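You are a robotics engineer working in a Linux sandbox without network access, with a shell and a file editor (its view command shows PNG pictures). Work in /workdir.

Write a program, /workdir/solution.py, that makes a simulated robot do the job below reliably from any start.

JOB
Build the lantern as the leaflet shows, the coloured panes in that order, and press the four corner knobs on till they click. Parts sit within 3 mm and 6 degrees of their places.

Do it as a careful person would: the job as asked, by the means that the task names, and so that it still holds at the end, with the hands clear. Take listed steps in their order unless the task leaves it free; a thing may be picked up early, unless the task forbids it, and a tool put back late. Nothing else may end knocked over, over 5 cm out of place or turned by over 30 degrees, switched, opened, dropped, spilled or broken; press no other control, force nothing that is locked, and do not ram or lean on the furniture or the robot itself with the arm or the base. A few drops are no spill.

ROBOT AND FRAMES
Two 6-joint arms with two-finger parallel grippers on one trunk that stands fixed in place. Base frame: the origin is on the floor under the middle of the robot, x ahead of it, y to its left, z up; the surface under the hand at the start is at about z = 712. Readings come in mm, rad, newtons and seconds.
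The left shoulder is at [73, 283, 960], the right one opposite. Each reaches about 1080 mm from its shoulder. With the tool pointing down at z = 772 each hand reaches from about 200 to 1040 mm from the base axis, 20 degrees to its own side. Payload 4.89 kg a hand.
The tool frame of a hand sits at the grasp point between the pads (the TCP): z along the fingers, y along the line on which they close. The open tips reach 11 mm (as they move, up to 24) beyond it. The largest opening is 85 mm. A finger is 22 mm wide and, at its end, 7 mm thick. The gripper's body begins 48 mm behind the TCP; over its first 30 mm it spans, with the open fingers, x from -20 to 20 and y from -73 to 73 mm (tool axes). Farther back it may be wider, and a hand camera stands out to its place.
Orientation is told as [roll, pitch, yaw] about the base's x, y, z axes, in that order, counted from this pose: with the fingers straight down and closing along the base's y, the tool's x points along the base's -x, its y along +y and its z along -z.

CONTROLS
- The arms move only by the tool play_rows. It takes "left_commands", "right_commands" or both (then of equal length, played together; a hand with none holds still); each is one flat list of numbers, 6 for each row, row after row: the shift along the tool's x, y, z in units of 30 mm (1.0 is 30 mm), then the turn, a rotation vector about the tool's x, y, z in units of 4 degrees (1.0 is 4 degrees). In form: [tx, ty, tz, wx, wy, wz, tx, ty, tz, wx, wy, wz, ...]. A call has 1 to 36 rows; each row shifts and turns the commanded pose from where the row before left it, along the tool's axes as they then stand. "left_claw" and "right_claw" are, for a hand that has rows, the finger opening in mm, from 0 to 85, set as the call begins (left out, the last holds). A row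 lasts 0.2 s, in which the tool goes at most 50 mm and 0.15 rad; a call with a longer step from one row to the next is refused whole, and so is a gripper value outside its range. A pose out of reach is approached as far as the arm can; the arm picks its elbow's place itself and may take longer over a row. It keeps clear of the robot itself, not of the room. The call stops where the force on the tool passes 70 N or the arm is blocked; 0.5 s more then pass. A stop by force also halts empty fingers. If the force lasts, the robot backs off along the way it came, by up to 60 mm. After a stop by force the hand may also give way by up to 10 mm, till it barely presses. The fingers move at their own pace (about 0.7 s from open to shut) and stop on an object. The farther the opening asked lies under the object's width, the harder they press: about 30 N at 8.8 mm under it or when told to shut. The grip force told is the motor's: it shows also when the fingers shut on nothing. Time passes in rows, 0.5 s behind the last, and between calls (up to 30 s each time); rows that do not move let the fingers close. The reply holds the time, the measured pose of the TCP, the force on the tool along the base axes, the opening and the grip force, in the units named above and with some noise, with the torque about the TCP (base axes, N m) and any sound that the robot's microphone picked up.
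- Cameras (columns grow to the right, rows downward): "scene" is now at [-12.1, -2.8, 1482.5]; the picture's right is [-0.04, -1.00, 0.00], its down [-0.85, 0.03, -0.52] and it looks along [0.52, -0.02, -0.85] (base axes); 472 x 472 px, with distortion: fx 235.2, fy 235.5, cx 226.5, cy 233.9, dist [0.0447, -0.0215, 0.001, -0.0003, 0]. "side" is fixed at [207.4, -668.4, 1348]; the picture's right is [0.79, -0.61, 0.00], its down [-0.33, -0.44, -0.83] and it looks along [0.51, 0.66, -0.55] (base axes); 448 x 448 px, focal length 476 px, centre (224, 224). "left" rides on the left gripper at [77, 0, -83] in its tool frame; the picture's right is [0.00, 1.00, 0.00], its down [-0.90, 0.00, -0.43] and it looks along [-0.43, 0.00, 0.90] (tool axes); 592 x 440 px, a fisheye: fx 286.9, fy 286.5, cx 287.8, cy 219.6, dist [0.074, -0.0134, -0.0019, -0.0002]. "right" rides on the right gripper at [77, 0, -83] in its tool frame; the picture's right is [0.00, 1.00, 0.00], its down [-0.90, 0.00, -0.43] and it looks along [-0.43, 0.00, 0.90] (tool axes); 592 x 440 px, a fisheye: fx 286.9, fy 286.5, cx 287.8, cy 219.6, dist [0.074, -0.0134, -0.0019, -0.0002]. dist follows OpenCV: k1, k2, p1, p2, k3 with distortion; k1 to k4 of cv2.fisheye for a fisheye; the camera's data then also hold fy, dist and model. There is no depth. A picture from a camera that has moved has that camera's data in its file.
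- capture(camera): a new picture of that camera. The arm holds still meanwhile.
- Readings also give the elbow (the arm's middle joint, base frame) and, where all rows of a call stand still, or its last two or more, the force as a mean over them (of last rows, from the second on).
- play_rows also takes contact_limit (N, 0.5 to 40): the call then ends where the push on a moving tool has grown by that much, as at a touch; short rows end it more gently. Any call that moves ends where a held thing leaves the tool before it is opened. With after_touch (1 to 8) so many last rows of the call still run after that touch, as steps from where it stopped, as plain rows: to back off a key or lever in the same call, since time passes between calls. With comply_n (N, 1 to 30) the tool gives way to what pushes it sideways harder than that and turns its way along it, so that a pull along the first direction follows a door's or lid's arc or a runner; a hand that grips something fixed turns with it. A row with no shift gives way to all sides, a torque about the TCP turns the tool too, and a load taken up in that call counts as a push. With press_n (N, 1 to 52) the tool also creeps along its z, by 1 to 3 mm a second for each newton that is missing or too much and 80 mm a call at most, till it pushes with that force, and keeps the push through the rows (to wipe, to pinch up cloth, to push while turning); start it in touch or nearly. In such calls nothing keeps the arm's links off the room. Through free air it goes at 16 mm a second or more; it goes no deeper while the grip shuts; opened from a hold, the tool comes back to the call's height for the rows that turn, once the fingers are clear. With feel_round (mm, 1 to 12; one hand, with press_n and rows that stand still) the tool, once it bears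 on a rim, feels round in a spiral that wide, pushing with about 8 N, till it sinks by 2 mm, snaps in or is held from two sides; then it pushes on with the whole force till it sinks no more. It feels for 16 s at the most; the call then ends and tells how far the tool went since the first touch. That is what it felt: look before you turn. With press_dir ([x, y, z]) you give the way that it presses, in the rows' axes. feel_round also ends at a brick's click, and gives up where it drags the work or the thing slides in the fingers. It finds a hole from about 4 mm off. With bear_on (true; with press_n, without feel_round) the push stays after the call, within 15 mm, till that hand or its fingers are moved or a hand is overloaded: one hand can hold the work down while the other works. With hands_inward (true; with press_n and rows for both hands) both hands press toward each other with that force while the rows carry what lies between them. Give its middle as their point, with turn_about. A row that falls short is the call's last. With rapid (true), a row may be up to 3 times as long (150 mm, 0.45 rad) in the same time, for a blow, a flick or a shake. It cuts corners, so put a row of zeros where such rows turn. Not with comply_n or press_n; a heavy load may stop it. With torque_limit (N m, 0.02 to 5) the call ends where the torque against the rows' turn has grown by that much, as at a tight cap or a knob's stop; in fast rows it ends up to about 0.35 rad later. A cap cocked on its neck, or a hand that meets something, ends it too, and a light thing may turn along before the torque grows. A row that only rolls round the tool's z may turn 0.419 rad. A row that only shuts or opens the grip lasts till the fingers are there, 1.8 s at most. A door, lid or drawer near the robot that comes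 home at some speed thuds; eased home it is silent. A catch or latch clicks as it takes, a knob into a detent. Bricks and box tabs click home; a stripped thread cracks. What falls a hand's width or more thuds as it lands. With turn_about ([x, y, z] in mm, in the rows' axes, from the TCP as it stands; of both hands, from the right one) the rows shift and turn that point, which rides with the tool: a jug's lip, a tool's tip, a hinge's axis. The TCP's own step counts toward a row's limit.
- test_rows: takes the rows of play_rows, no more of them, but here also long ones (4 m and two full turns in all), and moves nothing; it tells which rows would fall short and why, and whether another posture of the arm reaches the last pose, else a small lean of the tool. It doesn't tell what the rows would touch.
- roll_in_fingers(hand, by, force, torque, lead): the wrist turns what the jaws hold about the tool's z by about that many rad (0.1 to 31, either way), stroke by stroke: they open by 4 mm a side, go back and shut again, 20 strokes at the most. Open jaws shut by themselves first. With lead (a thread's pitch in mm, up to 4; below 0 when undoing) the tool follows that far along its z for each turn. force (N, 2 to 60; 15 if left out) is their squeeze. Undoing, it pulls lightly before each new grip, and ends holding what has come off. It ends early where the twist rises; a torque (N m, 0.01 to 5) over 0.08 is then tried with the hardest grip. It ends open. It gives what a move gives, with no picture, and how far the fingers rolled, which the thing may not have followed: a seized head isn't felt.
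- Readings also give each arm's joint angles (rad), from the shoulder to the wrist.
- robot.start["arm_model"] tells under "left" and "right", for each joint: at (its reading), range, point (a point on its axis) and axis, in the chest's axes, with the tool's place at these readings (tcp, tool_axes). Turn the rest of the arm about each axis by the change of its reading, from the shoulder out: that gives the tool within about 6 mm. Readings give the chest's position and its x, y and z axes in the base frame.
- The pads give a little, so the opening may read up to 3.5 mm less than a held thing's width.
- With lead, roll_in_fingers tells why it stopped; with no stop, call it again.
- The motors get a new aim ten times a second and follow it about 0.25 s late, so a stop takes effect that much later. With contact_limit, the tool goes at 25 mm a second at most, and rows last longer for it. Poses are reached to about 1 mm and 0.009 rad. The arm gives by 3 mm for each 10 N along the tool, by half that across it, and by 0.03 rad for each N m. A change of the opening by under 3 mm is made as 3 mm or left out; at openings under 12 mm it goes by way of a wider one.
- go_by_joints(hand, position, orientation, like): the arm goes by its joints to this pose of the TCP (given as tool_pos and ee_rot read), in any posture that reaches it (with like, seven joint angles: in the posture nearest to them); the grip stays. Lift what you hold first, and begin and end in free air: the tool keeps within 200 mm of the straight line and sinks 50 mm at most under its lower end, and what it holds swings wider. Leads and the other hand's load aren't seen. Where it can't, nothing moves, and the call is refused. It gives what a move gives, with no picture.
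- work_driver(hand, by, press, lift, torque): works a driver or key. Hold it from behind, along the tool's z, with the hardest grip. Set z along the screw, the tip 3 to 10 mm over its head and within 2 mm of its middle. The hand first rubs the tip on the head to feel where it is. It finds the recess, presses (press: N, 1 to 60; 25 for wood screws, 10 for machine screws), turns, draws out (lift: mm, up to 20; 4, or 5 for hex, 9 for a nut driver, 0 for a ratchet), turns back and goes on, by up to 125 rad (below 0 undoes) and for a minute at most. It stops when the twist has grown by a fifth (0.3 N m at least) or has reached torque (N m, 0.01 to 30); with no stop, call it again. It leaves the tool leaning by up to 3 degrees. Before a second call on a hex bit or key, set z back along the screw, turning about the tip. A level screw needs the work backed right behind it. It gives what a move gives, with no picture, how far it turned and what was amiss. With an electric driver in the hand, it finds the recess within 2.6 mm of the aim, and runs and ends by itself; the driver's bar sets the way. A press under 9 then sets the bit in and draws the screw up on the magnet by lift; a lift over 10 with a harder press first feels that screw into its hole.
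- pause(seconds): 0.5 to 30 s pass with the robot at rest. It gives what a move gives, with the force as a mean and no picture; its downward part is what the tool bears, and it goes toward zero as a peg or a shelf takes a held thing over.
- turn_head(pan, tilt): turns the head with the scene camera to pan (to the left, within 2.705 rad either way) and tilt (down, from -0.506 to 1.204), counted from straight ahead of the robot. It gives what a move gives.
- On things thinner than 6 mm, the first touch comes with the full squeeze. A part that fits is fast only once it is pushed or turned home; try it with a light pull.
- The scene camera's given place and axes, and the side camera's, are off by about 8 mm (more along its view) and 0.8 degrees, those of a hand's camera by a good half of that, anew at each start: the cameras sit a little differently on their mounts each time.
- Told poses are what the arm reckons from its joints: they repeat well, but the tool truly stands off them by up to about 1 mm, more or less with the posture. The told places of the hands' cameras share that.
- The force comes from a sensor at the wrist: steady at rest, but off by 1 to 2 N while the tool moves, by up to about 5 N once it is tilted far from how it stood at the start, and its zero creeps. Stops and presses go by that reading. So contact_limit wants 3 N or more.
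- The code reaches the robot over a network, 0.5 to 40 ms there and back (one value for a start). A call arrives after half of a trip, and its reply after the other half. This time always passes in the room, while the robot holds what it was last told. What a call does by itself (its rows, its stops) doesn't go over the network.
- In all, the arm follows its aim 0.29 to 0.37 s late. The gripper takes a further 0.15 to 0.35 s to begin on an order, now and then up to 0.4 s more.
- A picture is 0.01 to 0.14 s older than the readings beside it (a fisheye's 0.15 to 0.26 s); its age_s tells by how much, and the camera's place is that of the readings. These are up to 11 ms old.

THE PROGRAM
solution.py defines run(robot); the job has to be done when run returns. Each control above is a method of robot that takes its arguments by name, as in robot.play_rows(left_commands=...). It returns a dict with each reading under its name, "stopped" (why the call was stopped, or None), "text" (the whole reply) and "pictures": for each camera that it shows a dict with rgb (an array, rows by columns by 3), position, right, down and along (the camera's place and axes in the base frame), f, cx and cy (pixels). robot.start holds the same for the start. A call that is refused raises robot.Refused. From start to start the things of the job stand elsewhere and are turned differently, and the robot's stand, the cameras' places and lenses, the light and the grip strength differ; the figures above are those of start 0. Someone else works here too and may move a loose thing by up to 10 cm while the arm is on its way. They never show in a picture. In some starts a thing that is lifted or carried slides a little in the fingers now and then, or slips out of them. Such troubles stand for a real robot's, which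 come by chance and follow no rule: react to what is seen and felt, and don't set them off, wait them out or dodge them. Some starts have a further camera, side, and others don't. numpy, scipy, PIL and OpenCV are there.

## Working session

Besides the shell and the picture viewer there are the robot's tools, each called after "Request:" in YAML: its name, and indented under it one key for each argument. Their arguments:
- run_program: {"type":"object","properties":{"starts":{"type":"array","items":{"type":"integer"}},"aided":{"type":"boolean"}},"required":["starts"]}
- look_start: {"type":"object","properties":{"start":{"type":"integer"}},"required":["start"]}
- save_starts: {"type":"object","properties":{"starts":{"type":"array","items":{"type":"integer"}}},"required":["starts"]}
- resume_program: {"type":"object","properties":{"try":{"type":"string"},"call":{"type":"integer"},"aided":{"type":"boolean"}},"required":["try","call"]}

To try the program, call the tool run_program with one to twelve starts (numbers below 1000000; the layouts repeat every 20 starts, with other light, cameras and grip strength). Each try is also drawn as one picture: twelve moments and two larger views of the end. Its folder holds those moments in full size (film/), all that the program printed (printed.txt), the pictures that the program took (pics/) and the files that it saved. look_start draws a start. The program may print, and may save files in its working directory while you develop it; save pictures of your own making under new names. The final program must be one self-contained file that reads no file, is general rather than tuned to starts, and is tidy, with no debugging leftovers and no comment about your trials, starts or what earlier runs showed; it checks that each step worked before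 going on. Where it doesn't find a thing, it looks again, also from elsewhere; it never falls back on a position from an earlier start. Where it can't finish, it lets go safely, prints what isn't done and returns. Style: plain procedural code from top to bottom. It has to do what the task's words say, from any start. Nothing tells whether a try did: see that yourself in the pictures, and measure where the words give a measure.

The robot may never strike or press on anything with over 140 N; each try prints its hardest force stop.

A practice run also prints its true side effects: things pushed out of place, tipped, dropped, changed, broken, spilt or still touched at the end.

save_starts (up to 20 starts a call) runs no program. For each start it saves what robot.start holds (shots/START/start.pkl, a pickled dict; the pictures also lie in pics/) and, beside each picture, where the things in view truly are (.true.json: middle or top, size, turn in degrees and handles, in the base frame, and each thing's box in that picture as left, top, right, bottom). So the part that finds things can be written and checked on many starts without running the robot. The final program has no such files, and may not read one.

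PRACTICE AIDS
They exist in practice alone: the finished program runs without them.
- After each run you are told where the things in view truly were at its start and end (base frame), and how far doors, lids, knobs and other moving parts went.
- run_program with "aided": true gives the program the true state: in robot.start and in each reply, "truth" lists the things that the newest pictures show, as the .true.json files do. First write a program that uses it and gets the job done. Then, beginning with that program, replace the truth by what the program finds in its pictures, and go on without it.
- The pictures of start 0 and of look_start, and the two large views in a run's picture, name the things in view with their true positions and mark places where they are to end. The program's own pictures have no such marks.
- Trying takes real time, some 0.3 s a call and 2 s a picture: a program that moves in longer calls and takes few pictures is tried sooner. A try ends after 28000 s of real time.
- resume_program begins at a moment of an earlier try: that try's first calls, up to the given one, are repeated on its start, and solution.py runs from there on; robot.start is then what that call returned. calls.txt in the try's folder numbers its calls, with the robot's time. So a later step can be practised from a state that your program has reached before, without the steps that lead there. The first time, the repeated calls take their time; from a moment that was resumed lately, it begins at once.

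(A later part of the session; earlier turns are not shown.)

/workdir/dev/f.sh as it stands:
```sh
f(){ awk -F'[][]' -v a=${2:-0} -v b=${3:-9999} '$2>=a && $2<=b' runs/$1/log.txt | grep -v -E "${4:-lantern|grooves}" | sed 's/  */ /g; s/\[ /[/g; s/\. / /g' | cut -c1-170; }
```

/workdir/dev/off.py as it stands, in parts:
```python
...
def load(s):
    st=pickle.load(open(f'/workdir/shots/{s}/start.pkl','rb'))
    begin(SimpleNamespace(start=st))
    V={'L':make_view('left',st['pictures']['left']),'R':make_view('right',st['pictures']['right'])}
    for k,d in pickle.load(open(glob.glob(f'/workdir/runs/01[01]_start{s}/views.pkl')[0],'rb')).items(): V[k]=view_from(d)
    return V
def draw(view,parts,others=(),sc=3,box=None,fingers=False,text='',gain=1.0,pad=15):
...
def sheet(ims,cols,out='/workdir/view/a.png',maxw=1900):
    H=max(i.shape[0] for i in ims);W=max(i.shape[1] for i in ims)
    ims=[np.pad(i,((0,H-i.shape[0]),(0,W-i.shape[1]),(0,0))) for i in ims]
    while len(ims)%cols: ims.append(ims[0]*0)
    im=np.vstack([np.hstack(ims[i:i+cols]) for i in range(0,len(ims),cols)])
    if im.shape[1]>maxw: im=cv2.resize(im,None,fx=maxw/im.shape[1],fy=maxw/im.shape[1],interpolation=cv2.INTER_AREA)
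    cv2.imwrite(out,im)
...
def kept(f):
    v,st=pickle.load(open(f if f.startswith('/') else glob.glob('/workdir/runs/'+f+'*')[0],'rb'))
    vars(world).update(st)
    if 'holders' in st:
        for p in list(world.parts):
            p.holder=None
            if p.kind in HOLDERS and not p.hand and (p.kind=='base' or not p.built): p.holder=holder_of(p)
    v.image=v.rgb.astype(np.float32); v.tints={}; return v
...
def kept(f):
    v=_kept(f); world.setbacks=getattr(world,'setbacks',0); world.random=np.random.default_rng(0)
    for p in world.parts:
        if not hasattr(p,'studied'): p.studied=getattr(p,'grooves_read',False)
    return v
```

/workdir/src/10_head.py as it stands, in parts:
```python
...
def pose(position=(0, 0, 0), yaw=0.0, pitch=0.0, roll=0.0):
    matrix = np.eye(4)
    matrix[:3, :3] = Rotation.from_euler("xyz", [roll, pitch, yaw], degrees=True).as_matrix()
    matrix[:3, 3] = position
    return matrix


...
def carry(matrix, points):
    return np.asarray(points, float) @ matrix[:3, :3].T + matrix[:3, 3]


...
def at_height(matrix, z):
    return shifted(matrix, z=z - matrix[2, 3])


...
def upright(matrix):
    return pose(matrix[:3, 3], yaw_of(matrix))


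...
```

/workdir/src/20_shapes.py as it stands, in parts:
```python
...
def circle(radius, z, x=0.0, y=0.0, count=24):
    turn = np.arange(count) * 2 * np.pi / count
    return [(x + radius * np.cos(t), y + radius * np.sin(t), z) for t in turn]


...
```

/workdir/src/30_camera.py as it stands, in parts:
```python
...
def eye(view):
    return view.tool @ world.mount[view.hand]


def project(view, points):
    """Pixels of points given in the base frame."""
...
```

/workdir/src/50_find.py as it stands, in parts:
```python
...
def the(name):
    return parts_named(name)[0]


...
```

View /workdir/view/a.png

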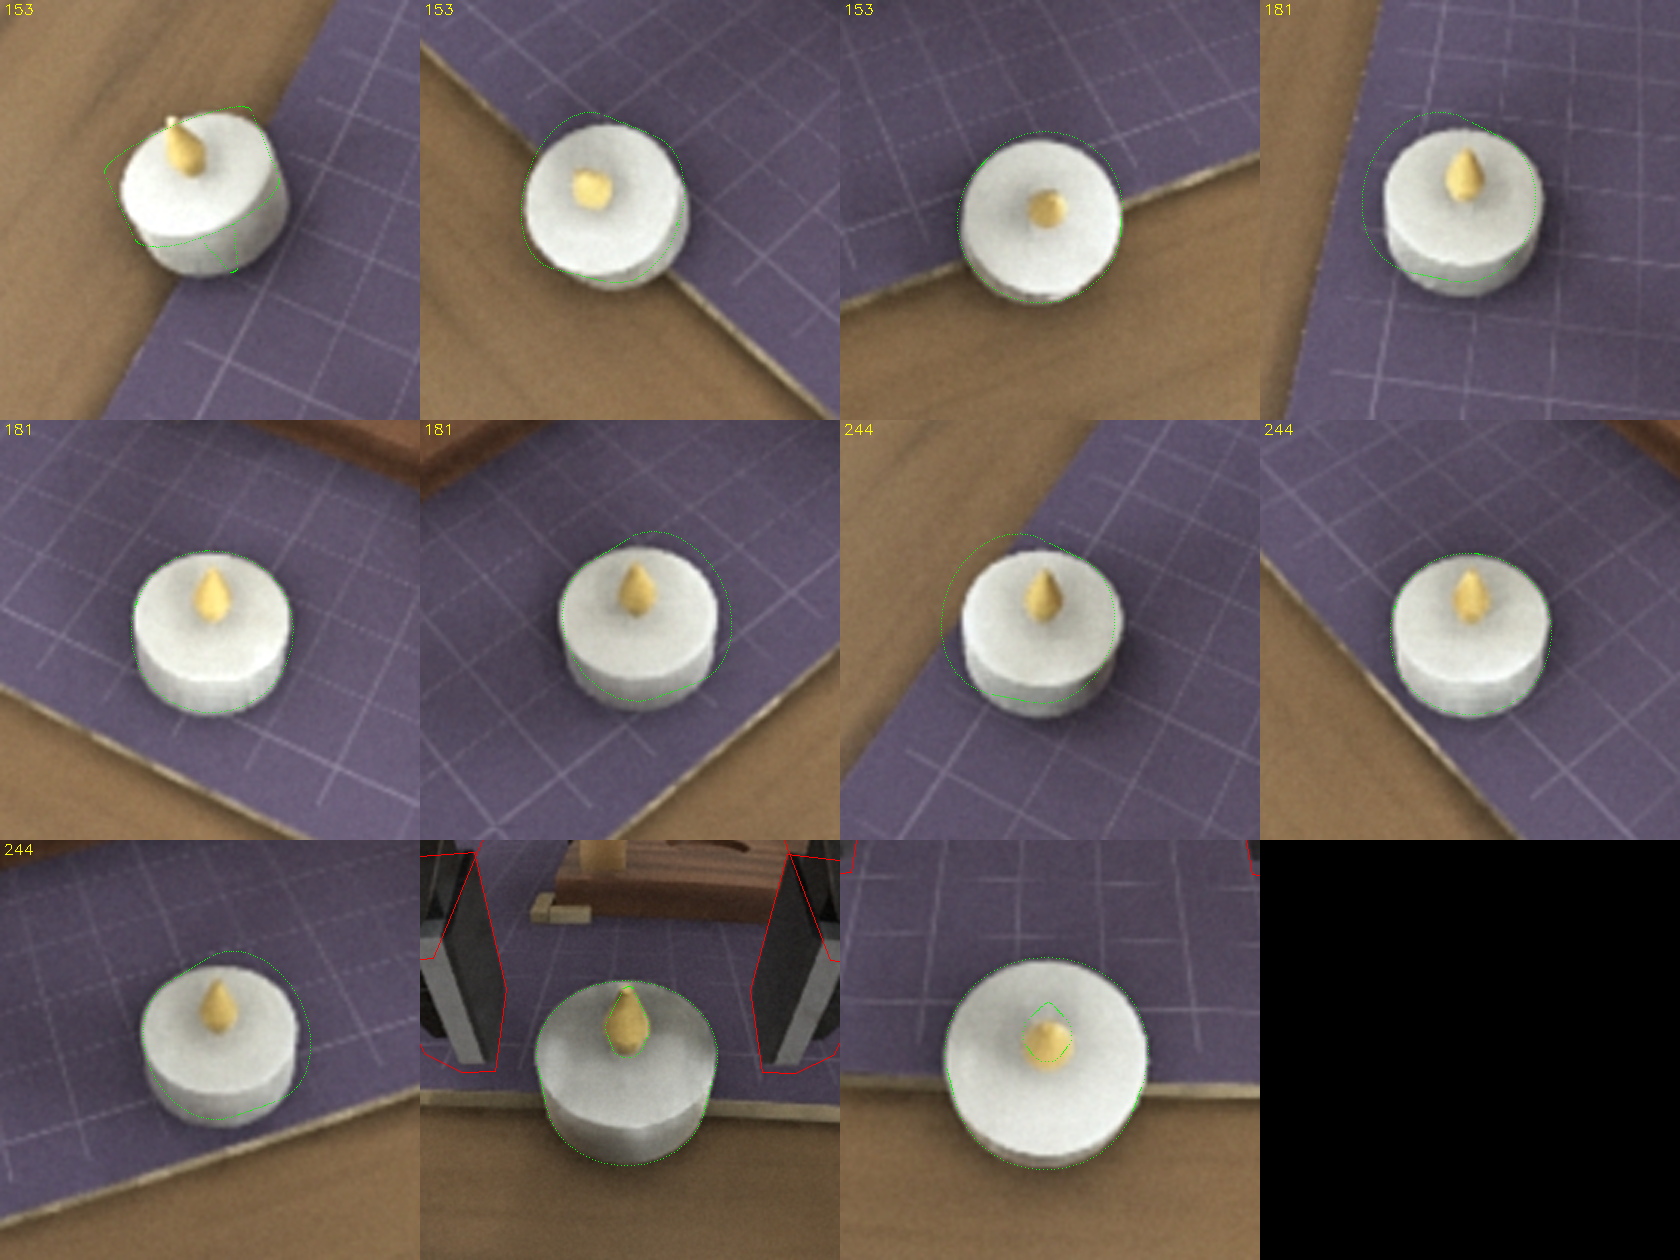

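```bash
cd /workdir; sed -n 143,147p runs/022_start40/calls.txt | cut -c1-260; grep -h -A2 "left the tool" runs/022_start4*/log.txt | sed 's/  */ /g' | cut -c1-130 | grep -v '^--' | grep -v lantern| head -40; . dev/f.sh; f 022_start44 505 818 "lantern|grooves|tilt" | head -70
```

```text
143 226.1 s play_rows
144 227.3 s play_rows
145 229.5 s play_rows
146 231.5 s play_rows
147 232.9 s play_rows
[145] !! stopped in row 5 (right hand): the held thing left the tool; the commanded pose is now the measured one {}
[145] gripped 41.2 1.4 [-0.95 0.92 0.18] 0.13 -0.07
[153] stray light [521.7 -17. ] [21.51 20.8 ] 0.57 [ 513. -14.5 737.1 -179. 55.9 159.6] 124.09
[378] !! stopped in row 5 (right hand): the held thing left the tool; the commanded pose is now the measured one {}
[378] gripped 44.9 1.1 [ 0.97 -0.14 -0.42] 0.57 0.09
[386] stray light [545.9 -45.8] [21.51 20.09] 0.55 [ 541.5 -53.6 741.3 175.7 42.7 -116.3] 137.12
[104] !! stopped in row 9 (right hand): the held thing left the tool; the commanded pose is now the measured one {}
[104] MISS right [-80.6 -16.07 -0.59 0.07 -0.18 34.53] stopped in row 9 (right hand): the held thing left the tool; the commanded 
[105] held post 0.0 [0.1, 0.04] [0.17 0. 0.48 0. 0. 0. ]
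[105] LOST post 0.0
[153] !! stopped in row 5 (right hand): the held thing left the tool; the commanded pose is now the measured one {}
[153] MISS right [-110.29 -360.5 -13.06 1.53 0.89 3.63] stopped in row 5 (right hand): the held thing left the tool; the commanded
[153] down [ 35.67 -374.79 62.15] [ 0.7 -0.1 -0.3] 175.66
[161] stray post [ 520.1 -314.6] [34. 11.] 0.74 [ 517.1 -339.3 726.2 -6.9 73.6 87.6] 73.74
[372] !! stopped in row 5 (right hand): the held thing left the tool; the commanded pose is now the measured one {}
[372] MISS right [ 0.12 0.1 0.41 -0.29 -0.29 -0.01] stopped in row 5 (right hand): the held thing left the tool; the commanded pos
[373] held green pane 0.0 [0.36, 0.32] [-0.22 0. -0.66 0. 0. 0. ]
[373] LOST green pane 0.0
[73] !! stopped in row 8 (left hand): the held thing left the tool; the commanded pose is now the measured one {}
[73] MISS left [ 0.58 0.12 -1.06 -0.18 0.2 -0.08] stopped in row 8 (left hand): the held thing left the tool; the commanded pose i
[74] held post -0.0 [-0.19, -0.08] [ 0.11 0. 0.3 0. -0. 0. ]
[74] LOST post 0.0
[511] stray knob [796.4 193.8] [11 8.] 0.57 [801.5 192.1 711.5 -0.1 -0.1 -0.2] 0.12
[511] found knob 0.57 [801.5 192.1 711.5 -0.1 -0.1 -0.2]
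[511] TRUE knob [801.0, 192.0, 722.0] 93.0 0 EST [801.46 192.09 721.54]
[511] AGAIN knob
[515] stray knob [797 195.6] [10.9 8.78] 0.43 [801.5 191.5 711.7 -0.1 0 -0.8] 0.06
[515] found knob 0.43 [801.5 191.5 711.7 -0.1 0 -0.8]
[515] TRUE knob [801.0, 192.0, 722.0] 93.0 0 EST [801.5 191.47 721.73]
[515] AGAIN knob
[523] stray knob [799.3 196.1] [10.39 9.5 ] 0.43 [801 191.6 711.6 -0 0 1.2] 0.04
[523] found knob 0.43 [801 191.6 711.6 -0 0 1.2]
[523] TRUE knob [801.0, 192.0, 722.0] 93.0 0 EST [800.97 191.63 721.64]
[523] AGAIN knob
[527] stray knob [795 195.6] [11 9.] 0.43 [800.3 192.5 712.1 -0.1 -0 0.7] 0.06
[527] found knob 0.43 [800.3 192.5 712.1 -0.1 -0 0.7]
[527] TRUE knob [801.0, 192.0, 722.0] 93.0 0 EST [800.26 192.49 722.08]
[527] AGAIN knob
[535] stray knob [798.3 195.5] [10 9.] 0.43 [801.2 192 711.9 -0 -0.1 0.5] 0.1
[535] found knob 0.43 [801.2 192 711.9 -0 -0.1 0.5]
[535] TRUE knob [801.0, 192.0, 722.0] 93.0 0 EST [801.2 192.03 721.88]
[535] AGAIN knob
[543] stray knob [795.2 196 ] [11 9.] 0.4 [801.6 191.8 711.8 0.1 0 1.2] 0.05
[543] found knob 0.4 [801.6 191.8 711.8 0.1 0 1.2]
[543] TRUE knob [801.0, 192.0, 722.0] 93.0 0 EST [801.58 191.79 721.79]
[543] AGAIN knob
[551] stray knob [799.1 196.3] [10.19 9.49] 0.43 [801 192.4 712 -0.1 -0 0.5] 0.07
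[551] found knob 0.43 [801 192.4 712 -0.1 -0 0.5]
[551] TRUE knob [801.0, 192.0, 722.0] 93.0 0 EST [801.01 192.44 722.02]
[551] AGAIN knob
[559] stray knob [795.1 194.7] [11.75 8.27] 0.47 [801.1 191.8 711.9 -0.1 -0.1 -0.1] 0.1
[559] found knob 0.47 [801.1 191.8 711.9 -0.1 -0.1 -0.1]
[559] TRUE knob [801.0, 192.0, 722.0] 93.0 0 EST [801.13 191.78 721.87]
[559] AGAIN knob
[565] stray knob [795.9 194.9] [10.43 7.93] 0.39 [800.1 192.7 712.1 -0.1 -0 0 ] 0.06
[565] stray knob [922.1 103.8] [8 3.] 0.2 [942.2 109.5 720.7 0 86 -174.5] 86.01
[565] found knob 0.39 [800.1 192.7 712.1 -0.1 -0 0 ]
[565] TRUE knob [801.0, 192.0, 722.0] 93.0 0 EST [800.06 192.69 722.12]
[565] AGAIN knob
[569] stray knob [795.1 193.7] [12 8.] 0.37 [801.2 192.4 712 0 -0.1 1 ] 0.09
[614] stray knob [728.5 -207.4] [3 3.] 0.09 [743 -207 730.4 -180 29 -24.3] 151.01
[619] stray knob [783.1 -163 ] [3.83 3.12] 0.11 [791.1 -177.9 720.6 0 86 98 ] 86.01
[636] stray knob [745.5 -38.1] [13.16 6.38] 0.42 [749 -31.7 730.2 180 29 -62.4] 150.97
[636] found knob 0.42 [749 -31.7 730.2 180 29 -62.4]
[641] stray knob [748.8 -61.8] [12.71 4.75] 0.29 [760.3 -55.5 720.6 -0 86 -164.7] 86.01
[658] AGAIN knob
[658] take knob left 2.0 [596.7 324.6 744.8 0 0 104.1] -> [559.6 -97.9 861.1 -0.1 -0 -44 ]
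[661] loose knob [0.71, 0.63] [597.5 325.4 718 0.1 0 -1.4] 0.06
[664] loose knob [0.68, 0.6] [597.5 325.6 718 0.1 -0 -2.3] 0.1
[668] gripped 18.3 31.0 [1.32 0.18 -0.31] -0.32 0.14
[673] held knob 0.61 [0.61, 0.26] [-0.26 0.15 0.46 -0.16 -0.1 -0 ]
[675] held knob 0.54 [0.54, 0.15] [-0.28 0.18 0.63 -0.32 -0.23 -0 ]
[679] probe [-1 0] True [0.08 -0.62 -5.07] [0.9 0.4 0.2] [-0.08 0.67 0.07]
[680] seated False [0.28 -0.82 1.93] [0.5 0.5 0.4]
[683] check knob 0.67 [0.54 0.69 -0.06 -0.11 0.04 0.01]
[687] !! None {'heard': 'snap'}
[687] press 12 [1.02 -0.53 0.1 ] [0.64 0.72 10.27]
[688] take knob left 0.1 [548.8 203 744.5 0 0 -29.5] -> [654.6 -95.6 860.6 -0.1 0 -43.8]
[691] loose knob [0.87, 0.79] [548.8 203.2 717.9 -0 -0.1 -0.1] 0.11
[694] loose knob [0.83, 0.75] [549 203 717.9 -0.1 -0.2 -0.5] 0.19
[698] gripped 18.8 30.7 [0.79 0.51 -0.34] 0.08 -0.35
[702] held knob 0.37 [0.37, 0.23] [-0.18 -0.14 -0.75 0.09 -0.18 -0 ]
[704] held knob 0.47 [0.47, 0.19] [-0.26 -0.11 -0.57 0.08 -0.36 -0 ]
[707] probe [0 0] True [0.14 -0.39 -4.4 ] [0.9 0.5 1.3] [0.57 -0.22 0.55]
[708] seated False [0.2 -0.56 2.6 ] [1 0.8 0.9]
[711] check knob 0.61 [0.67 -0.62 0.31 0.19 0.05 0.04]
[716] press 12 [0.24 0.16 1.38] [0.35 0.51 10.7 ]
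[717] press 20 [0.74 -0.44 0.88] [-0.13 0.42 18.43]
[718] !! None {'heard': 'snap'}
[718] press 28 [1.54 -0.74 0.08] [-0.87 0.59 26.27]
[719] take knob left 4.0 [410.7 327.3 738.9 0 0 -15.7] -> [557.4 -2.5 860.8 -0.2 0.1 -43.9]
[724] loose knob [0.71, 0.63] [412.9 326.9 712 -0 -0 -1.5] 0.06
```

```bash
cd /workdir; . dev/f.sh; f 022_start44 488 511 "lantern|grooves|tilt" | head -30; grep -h "found knob" runs/022_start44/log.txt | head -4;  grep -h "calibrated" runs/022_start44/log.txt; cat > /tmp/l2.py <<'E'
exec(open('/workdir/dev/o19.py').read())
ims=[]
for c in (511,523):
    for f in sorted(glob.glob(f'/workdir/runs/022_start44/k{c}_knob_i?.pkl')):
        v=kept(f); ims.append(draw(v,[],sc=1,text=str(c)))
sheet(ims,3)
E
timeout 300 python3 -u /tmp/l2.py
```

```text
[489] probe [0 0] True [0.14 0.31 -5.43] [0.1 0.3 -0.7] [-0.51 -0.12 -0.03]
[491] seated False [0.2 0.53 0.93] [0.9 0 0.6]
[494] check frame 0.6 [0.34 -0.04 -0.14 0.35 -0.23 0.28]
[494] MARK frame t 945.2 cpu 195
[494] take knob left 11.3 [714.1 221.4 743.8 0 -24 -14.5] -> [556.5 -95 865.9 -0.1 -24 -44 ]
[497] loose knob [0.47, 0.54] [718.4 218.8 711.9 -0 -0.1 -0.2] 0.07
[511] stray knob [796.4 193.8] [11 8.] 0.57 [801.5 192.1 711.5 -0.1 -0.1 -0.2] 0.12
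[511] found knob 0.57 [801.5 192.1 711.5 -0.1 -0.1 -0.2]
[511] TRUE knob [801.0, 192.0, 722.0] 93.0 0 EST [801.46 192.09 721.54]
[511] AGAIN knob
[30] found knob 0.69 [548.8 203.  717.7  -0.   -0.    0.5]
[30] found knob 0.65 [596.7 324.6 717.9  -0.   -0.   -0.9]
[30] found knob 0.61 [410.7 327.3 712.   -0.   -0.1  -0.7]
[30] found knob 0.4 [718.1 220.4 712.1  -0.   -0.    0.5]
[19] calibrated right 5 [ 2.69  3.37 -3.23 -0.06 -0.47 -0.04] [604.5 -49.3 733.9   0.1  -0.1  -0. ]
[30] calibrated left 5 [-0.52  3.27  0.75 -0.28  0.08 -0.31] [605.1 -50.2 733.    0.1   0.1   0.1]
```

View /workdir/view/a.png

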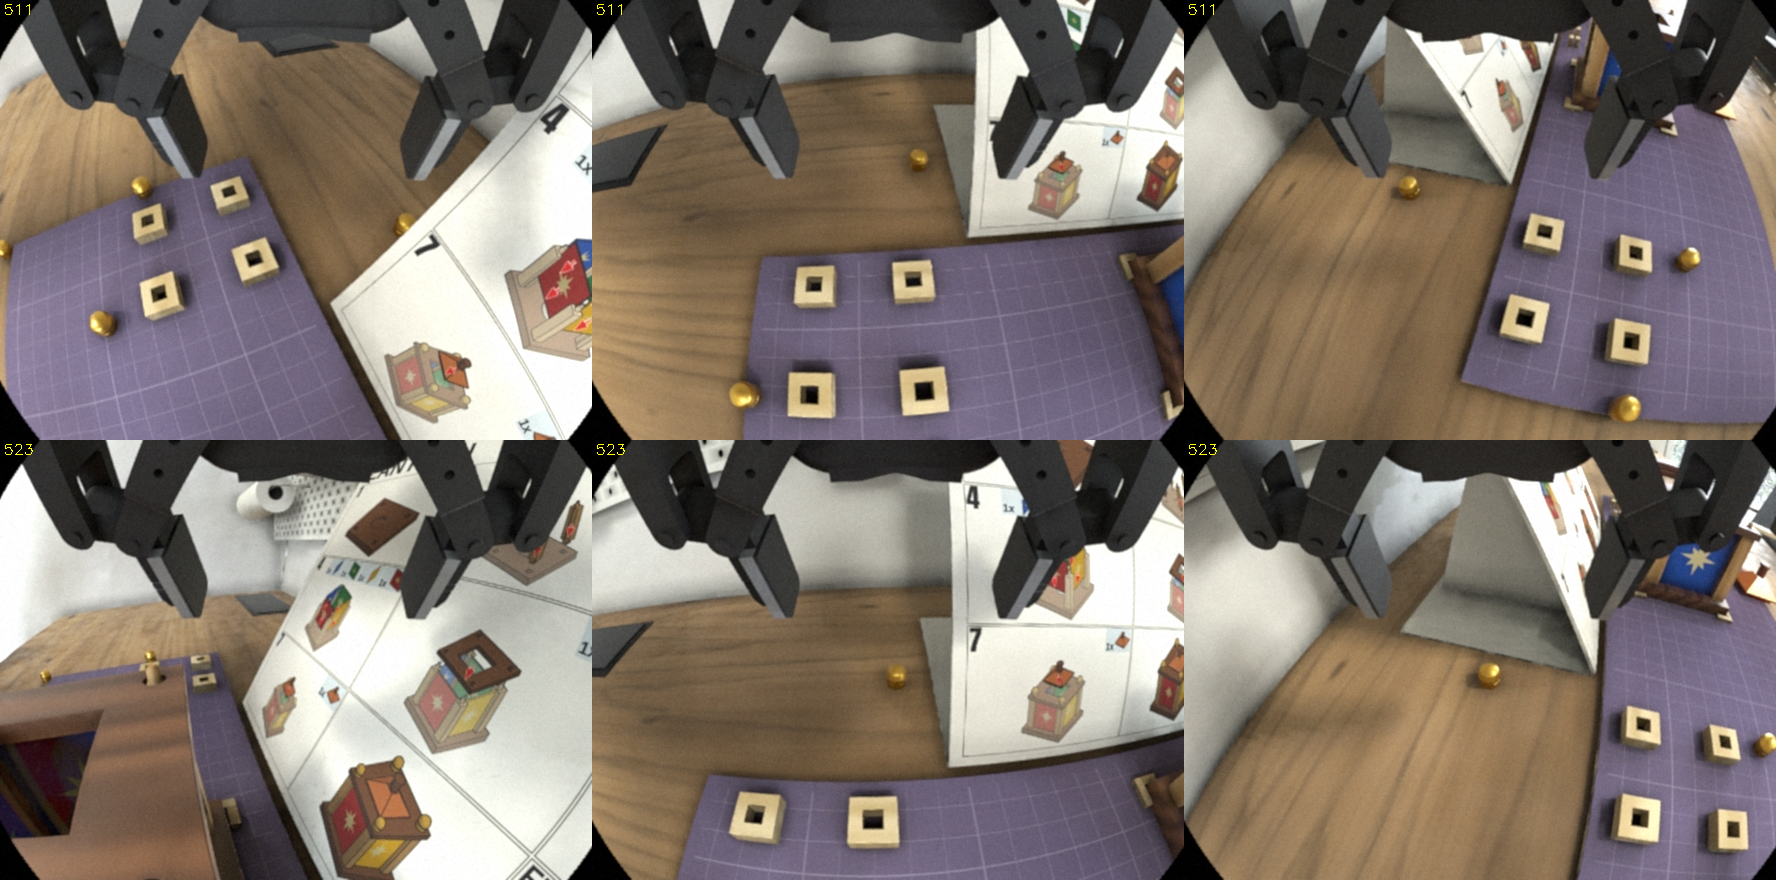

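```bash
cd /workdir; cat > /tmp/l3.py <<'E'
exec(open('/workdir/dev/o19.py').read())
def ray(v,x,y):
    px=np.array([591-x,439-y],float); q=(px-v.centre)/v.focal; r=np.linalg.norm(q)
    a=np.linspace(0,1.4,2000); ang=np.interp(r,a*np.polyval([*v.dist[::-1],1.],a*a),a)
    E=eye(v); return E[:3,3],E[:3,:3]@np.r_[np.sin(ang)*q/r,np.cos(ang)]
def hit(v,x,y,axis=2,val=712):
    o,d=ray(v,x,y); return o+d*(val-o[axis])/d[axis]-np.r_[the('base').pose[:2,3],0]
v=kept('022_start44/k511_knob_i1'); print(hit(v,968-592,236),hit(v,935-592,105),'table end',hit(v,800-592,78))
v=kept('022_start44/k523_knob_i1'); print(hit(v,950-592,765-440),hit(v,921-592,618-440))
v=kept('022_start44/k523_knob_i2'); print(hit(v,1594-1184,672-440),hit(v,1402-1184,631-440),hit(v,1437-1184,585-440), 'wall',hit(v,1300-1184,660-440))
y=the('base').pose[1,3]+209
print([hit(v,a-1184,b-440,1,y) for a,b in ((1594,672),(1540,560),(1502,480))])
v=kept('022_start44/k511_knob_i2'); print(hit(v,1510-1184,184),hit(v,1385-1184,108),[hit(v,a-1184,b,1,y) for a,b in ((1510,184),(1450,95),(1412,32))])
ims=[]
B=upright(the('base').pose)
for c,i in ((511,1),(511,2),(523,2),(523,0)):
    v=kept(f'022_start44/k{c}_knob_i{i}'); ims.append(draw(v,[],sc=2,text=str(c)))
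sheet(ims,2)
E
timeout 300 python3 -u /tmp/l3.py; python3 - <<'E'
import json,glob
seen=set()
for f in glob.glob('/workdir/shots/4/pics/*.true.json'):
    for t in json.load(open(f))['things']:
        if t['name'] not in seen: seen.add(t['name']); print({k:v for k,v in t.items() if k not in('box',)})
E
```

```text
[110.36 208.37 712.  ] [302.57 207.11 712.  ] table end [400.96 396.1  712.  ]
[110.87 207.6  712.  ] [302.4  207.89 712.  ]
[107.18 204.47 712.  ] [299.15 207.65 712.  ] [299.43 121.03 712.  ] wall [387.45 277.05 712.  ]
[array([108.26, 209.  , 716.94]), array([169.12, 209.  , 813.15]), array([196.53, 209.  , 863.71])]
[108.43 206.17 712.  ] [293.98 120.04 712.  ] [array([107.95, 209.  , 715.3 ]), array([158.22, 209.  , 801.63]), array([181.14, 209.  , 849.95])]
{'name': 'grooved lantern post', 'centre': [675.0, 280.0, 778.0], 'size': [18.0, 18.0, 119.0], 'yaw': -90.0, 'tilt': 0, 'foot_top_z': [719.0, 838.0]}
{'name': 'red resin pane', 'centre': [679.0, -355.0, 763.0], 'size': [85.0, 3.0, 90.0], 'yaw': -90.0, 'tilt': 2, 'foot_top_z': [718.0, 808.0]}
{'name': 'yellow resin pane', 'centre': [609.0, -220.0, 763.0], 'size': [85.0, 3.0, 90.0], 'yaw': -90.0, 'tilt': 2, 'foot_top_z': [718.0, 808.0]}
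{'name': 'green resin pane', 'centre': [679.0, -220.0, 763.0], 'size': [85.0, 3.0, 90.0], 'yaw': -90.0, 'tilt': 2, 'foot_top_z': [718.0, 808.0]}
{'name': 'blue resin pane', 'centre': [609.0, -355.0, 763.0], 'size': [85.0, 3.0, 90.0], 'yaw': -90.0, 'tilt': 2, 'foot_top_z': [718.0, 808.0]}
{'name': 'battery tea light', 'centre': [437.0, 12.0, 736.0], 'size': [38.0, 38.0, 36.0], 'yaw': 96.0, 'tilt': 0, 'foot_top_z': [718.0, 754.0]}
{'name': 'lantern top frame', 'centre': [490.0, -220.0, 730.0], 'size': [120.0, 120.0, 9.0], 'yaw': -90.0, 'tilt': 0, 'foot_top_z': [726.0, 735.0]}
{'name': 'copper lantern roof', 'centre': [443.0, -100.0, 744.0], 'size': [66.0, 66.0, 52.0], 'yaw': 93.0, 'tilt': 0, 'foot_top_z': [718.0, 770.0]}
{'name': 'corner knob', 'centre': [413.0, 327.0, 722.0], 'size': [19.0, 19.0, 20.0], 'yaw': 60.0, 'tilt': 0, 'foot_top_z': [712.0, 732.0]}
{'name': 'twine roll', 'centre': [923.0, -161.0, 1034.0], 'size': [60.0, 57.0, 76.0], 'yaw': -90.0, 'tilt': 0, 'foot_top_z': [996.0, 1072.0]}
```

View /workdir/shots/4/pics/000_scene.png

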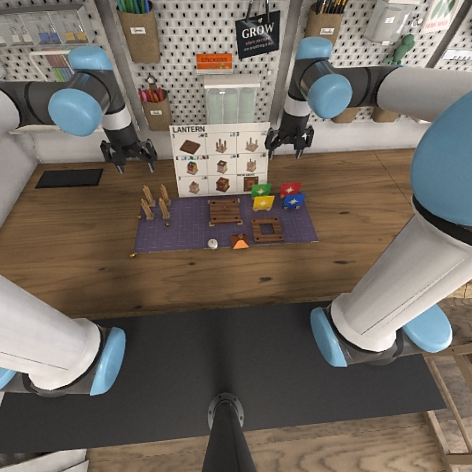

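```bash
cd /workdir; cat > /tmp/l4.py <<'E'
exec(open('/workdir/dev/o19.py').read())
ims=[]; done=set()
for d in sorted(glob.glob('/workdir/runs/0[12]*_start*'),reverse=True):
    s=int(d.split('start')[1])%20
    fs=sorted(glob.glob(d+'/k*_groove1.pkl'))
    if s in done or not fs: continue
    done.add(s); v=kept(fs[0]); B=at_height(upright(the('base').pose),712)
    im=draw(v,[],sc=1,text=str(s))
    L=[((108,208,0),(302,208,0)),((108,208,0),(108,-208,0)),((108,208,0),(108+150,208,260))]
    for a,b in L:
        for p in project(v,carry(B,np.linspace(a,b,25))): cv2.circle(im,(int(591-p[0]),int(439-p[1])),1,(0,0,255),-1)
    ims.append(im[:330,250:])
print(sorted(done)); sheet(ims,5)
E
timeout 300 python3 -u /tmp/l4.py
```

```text
[0, 1, 2, 3, 4, 5, 6, 7, 8, 9, 14, 15, 17]
```

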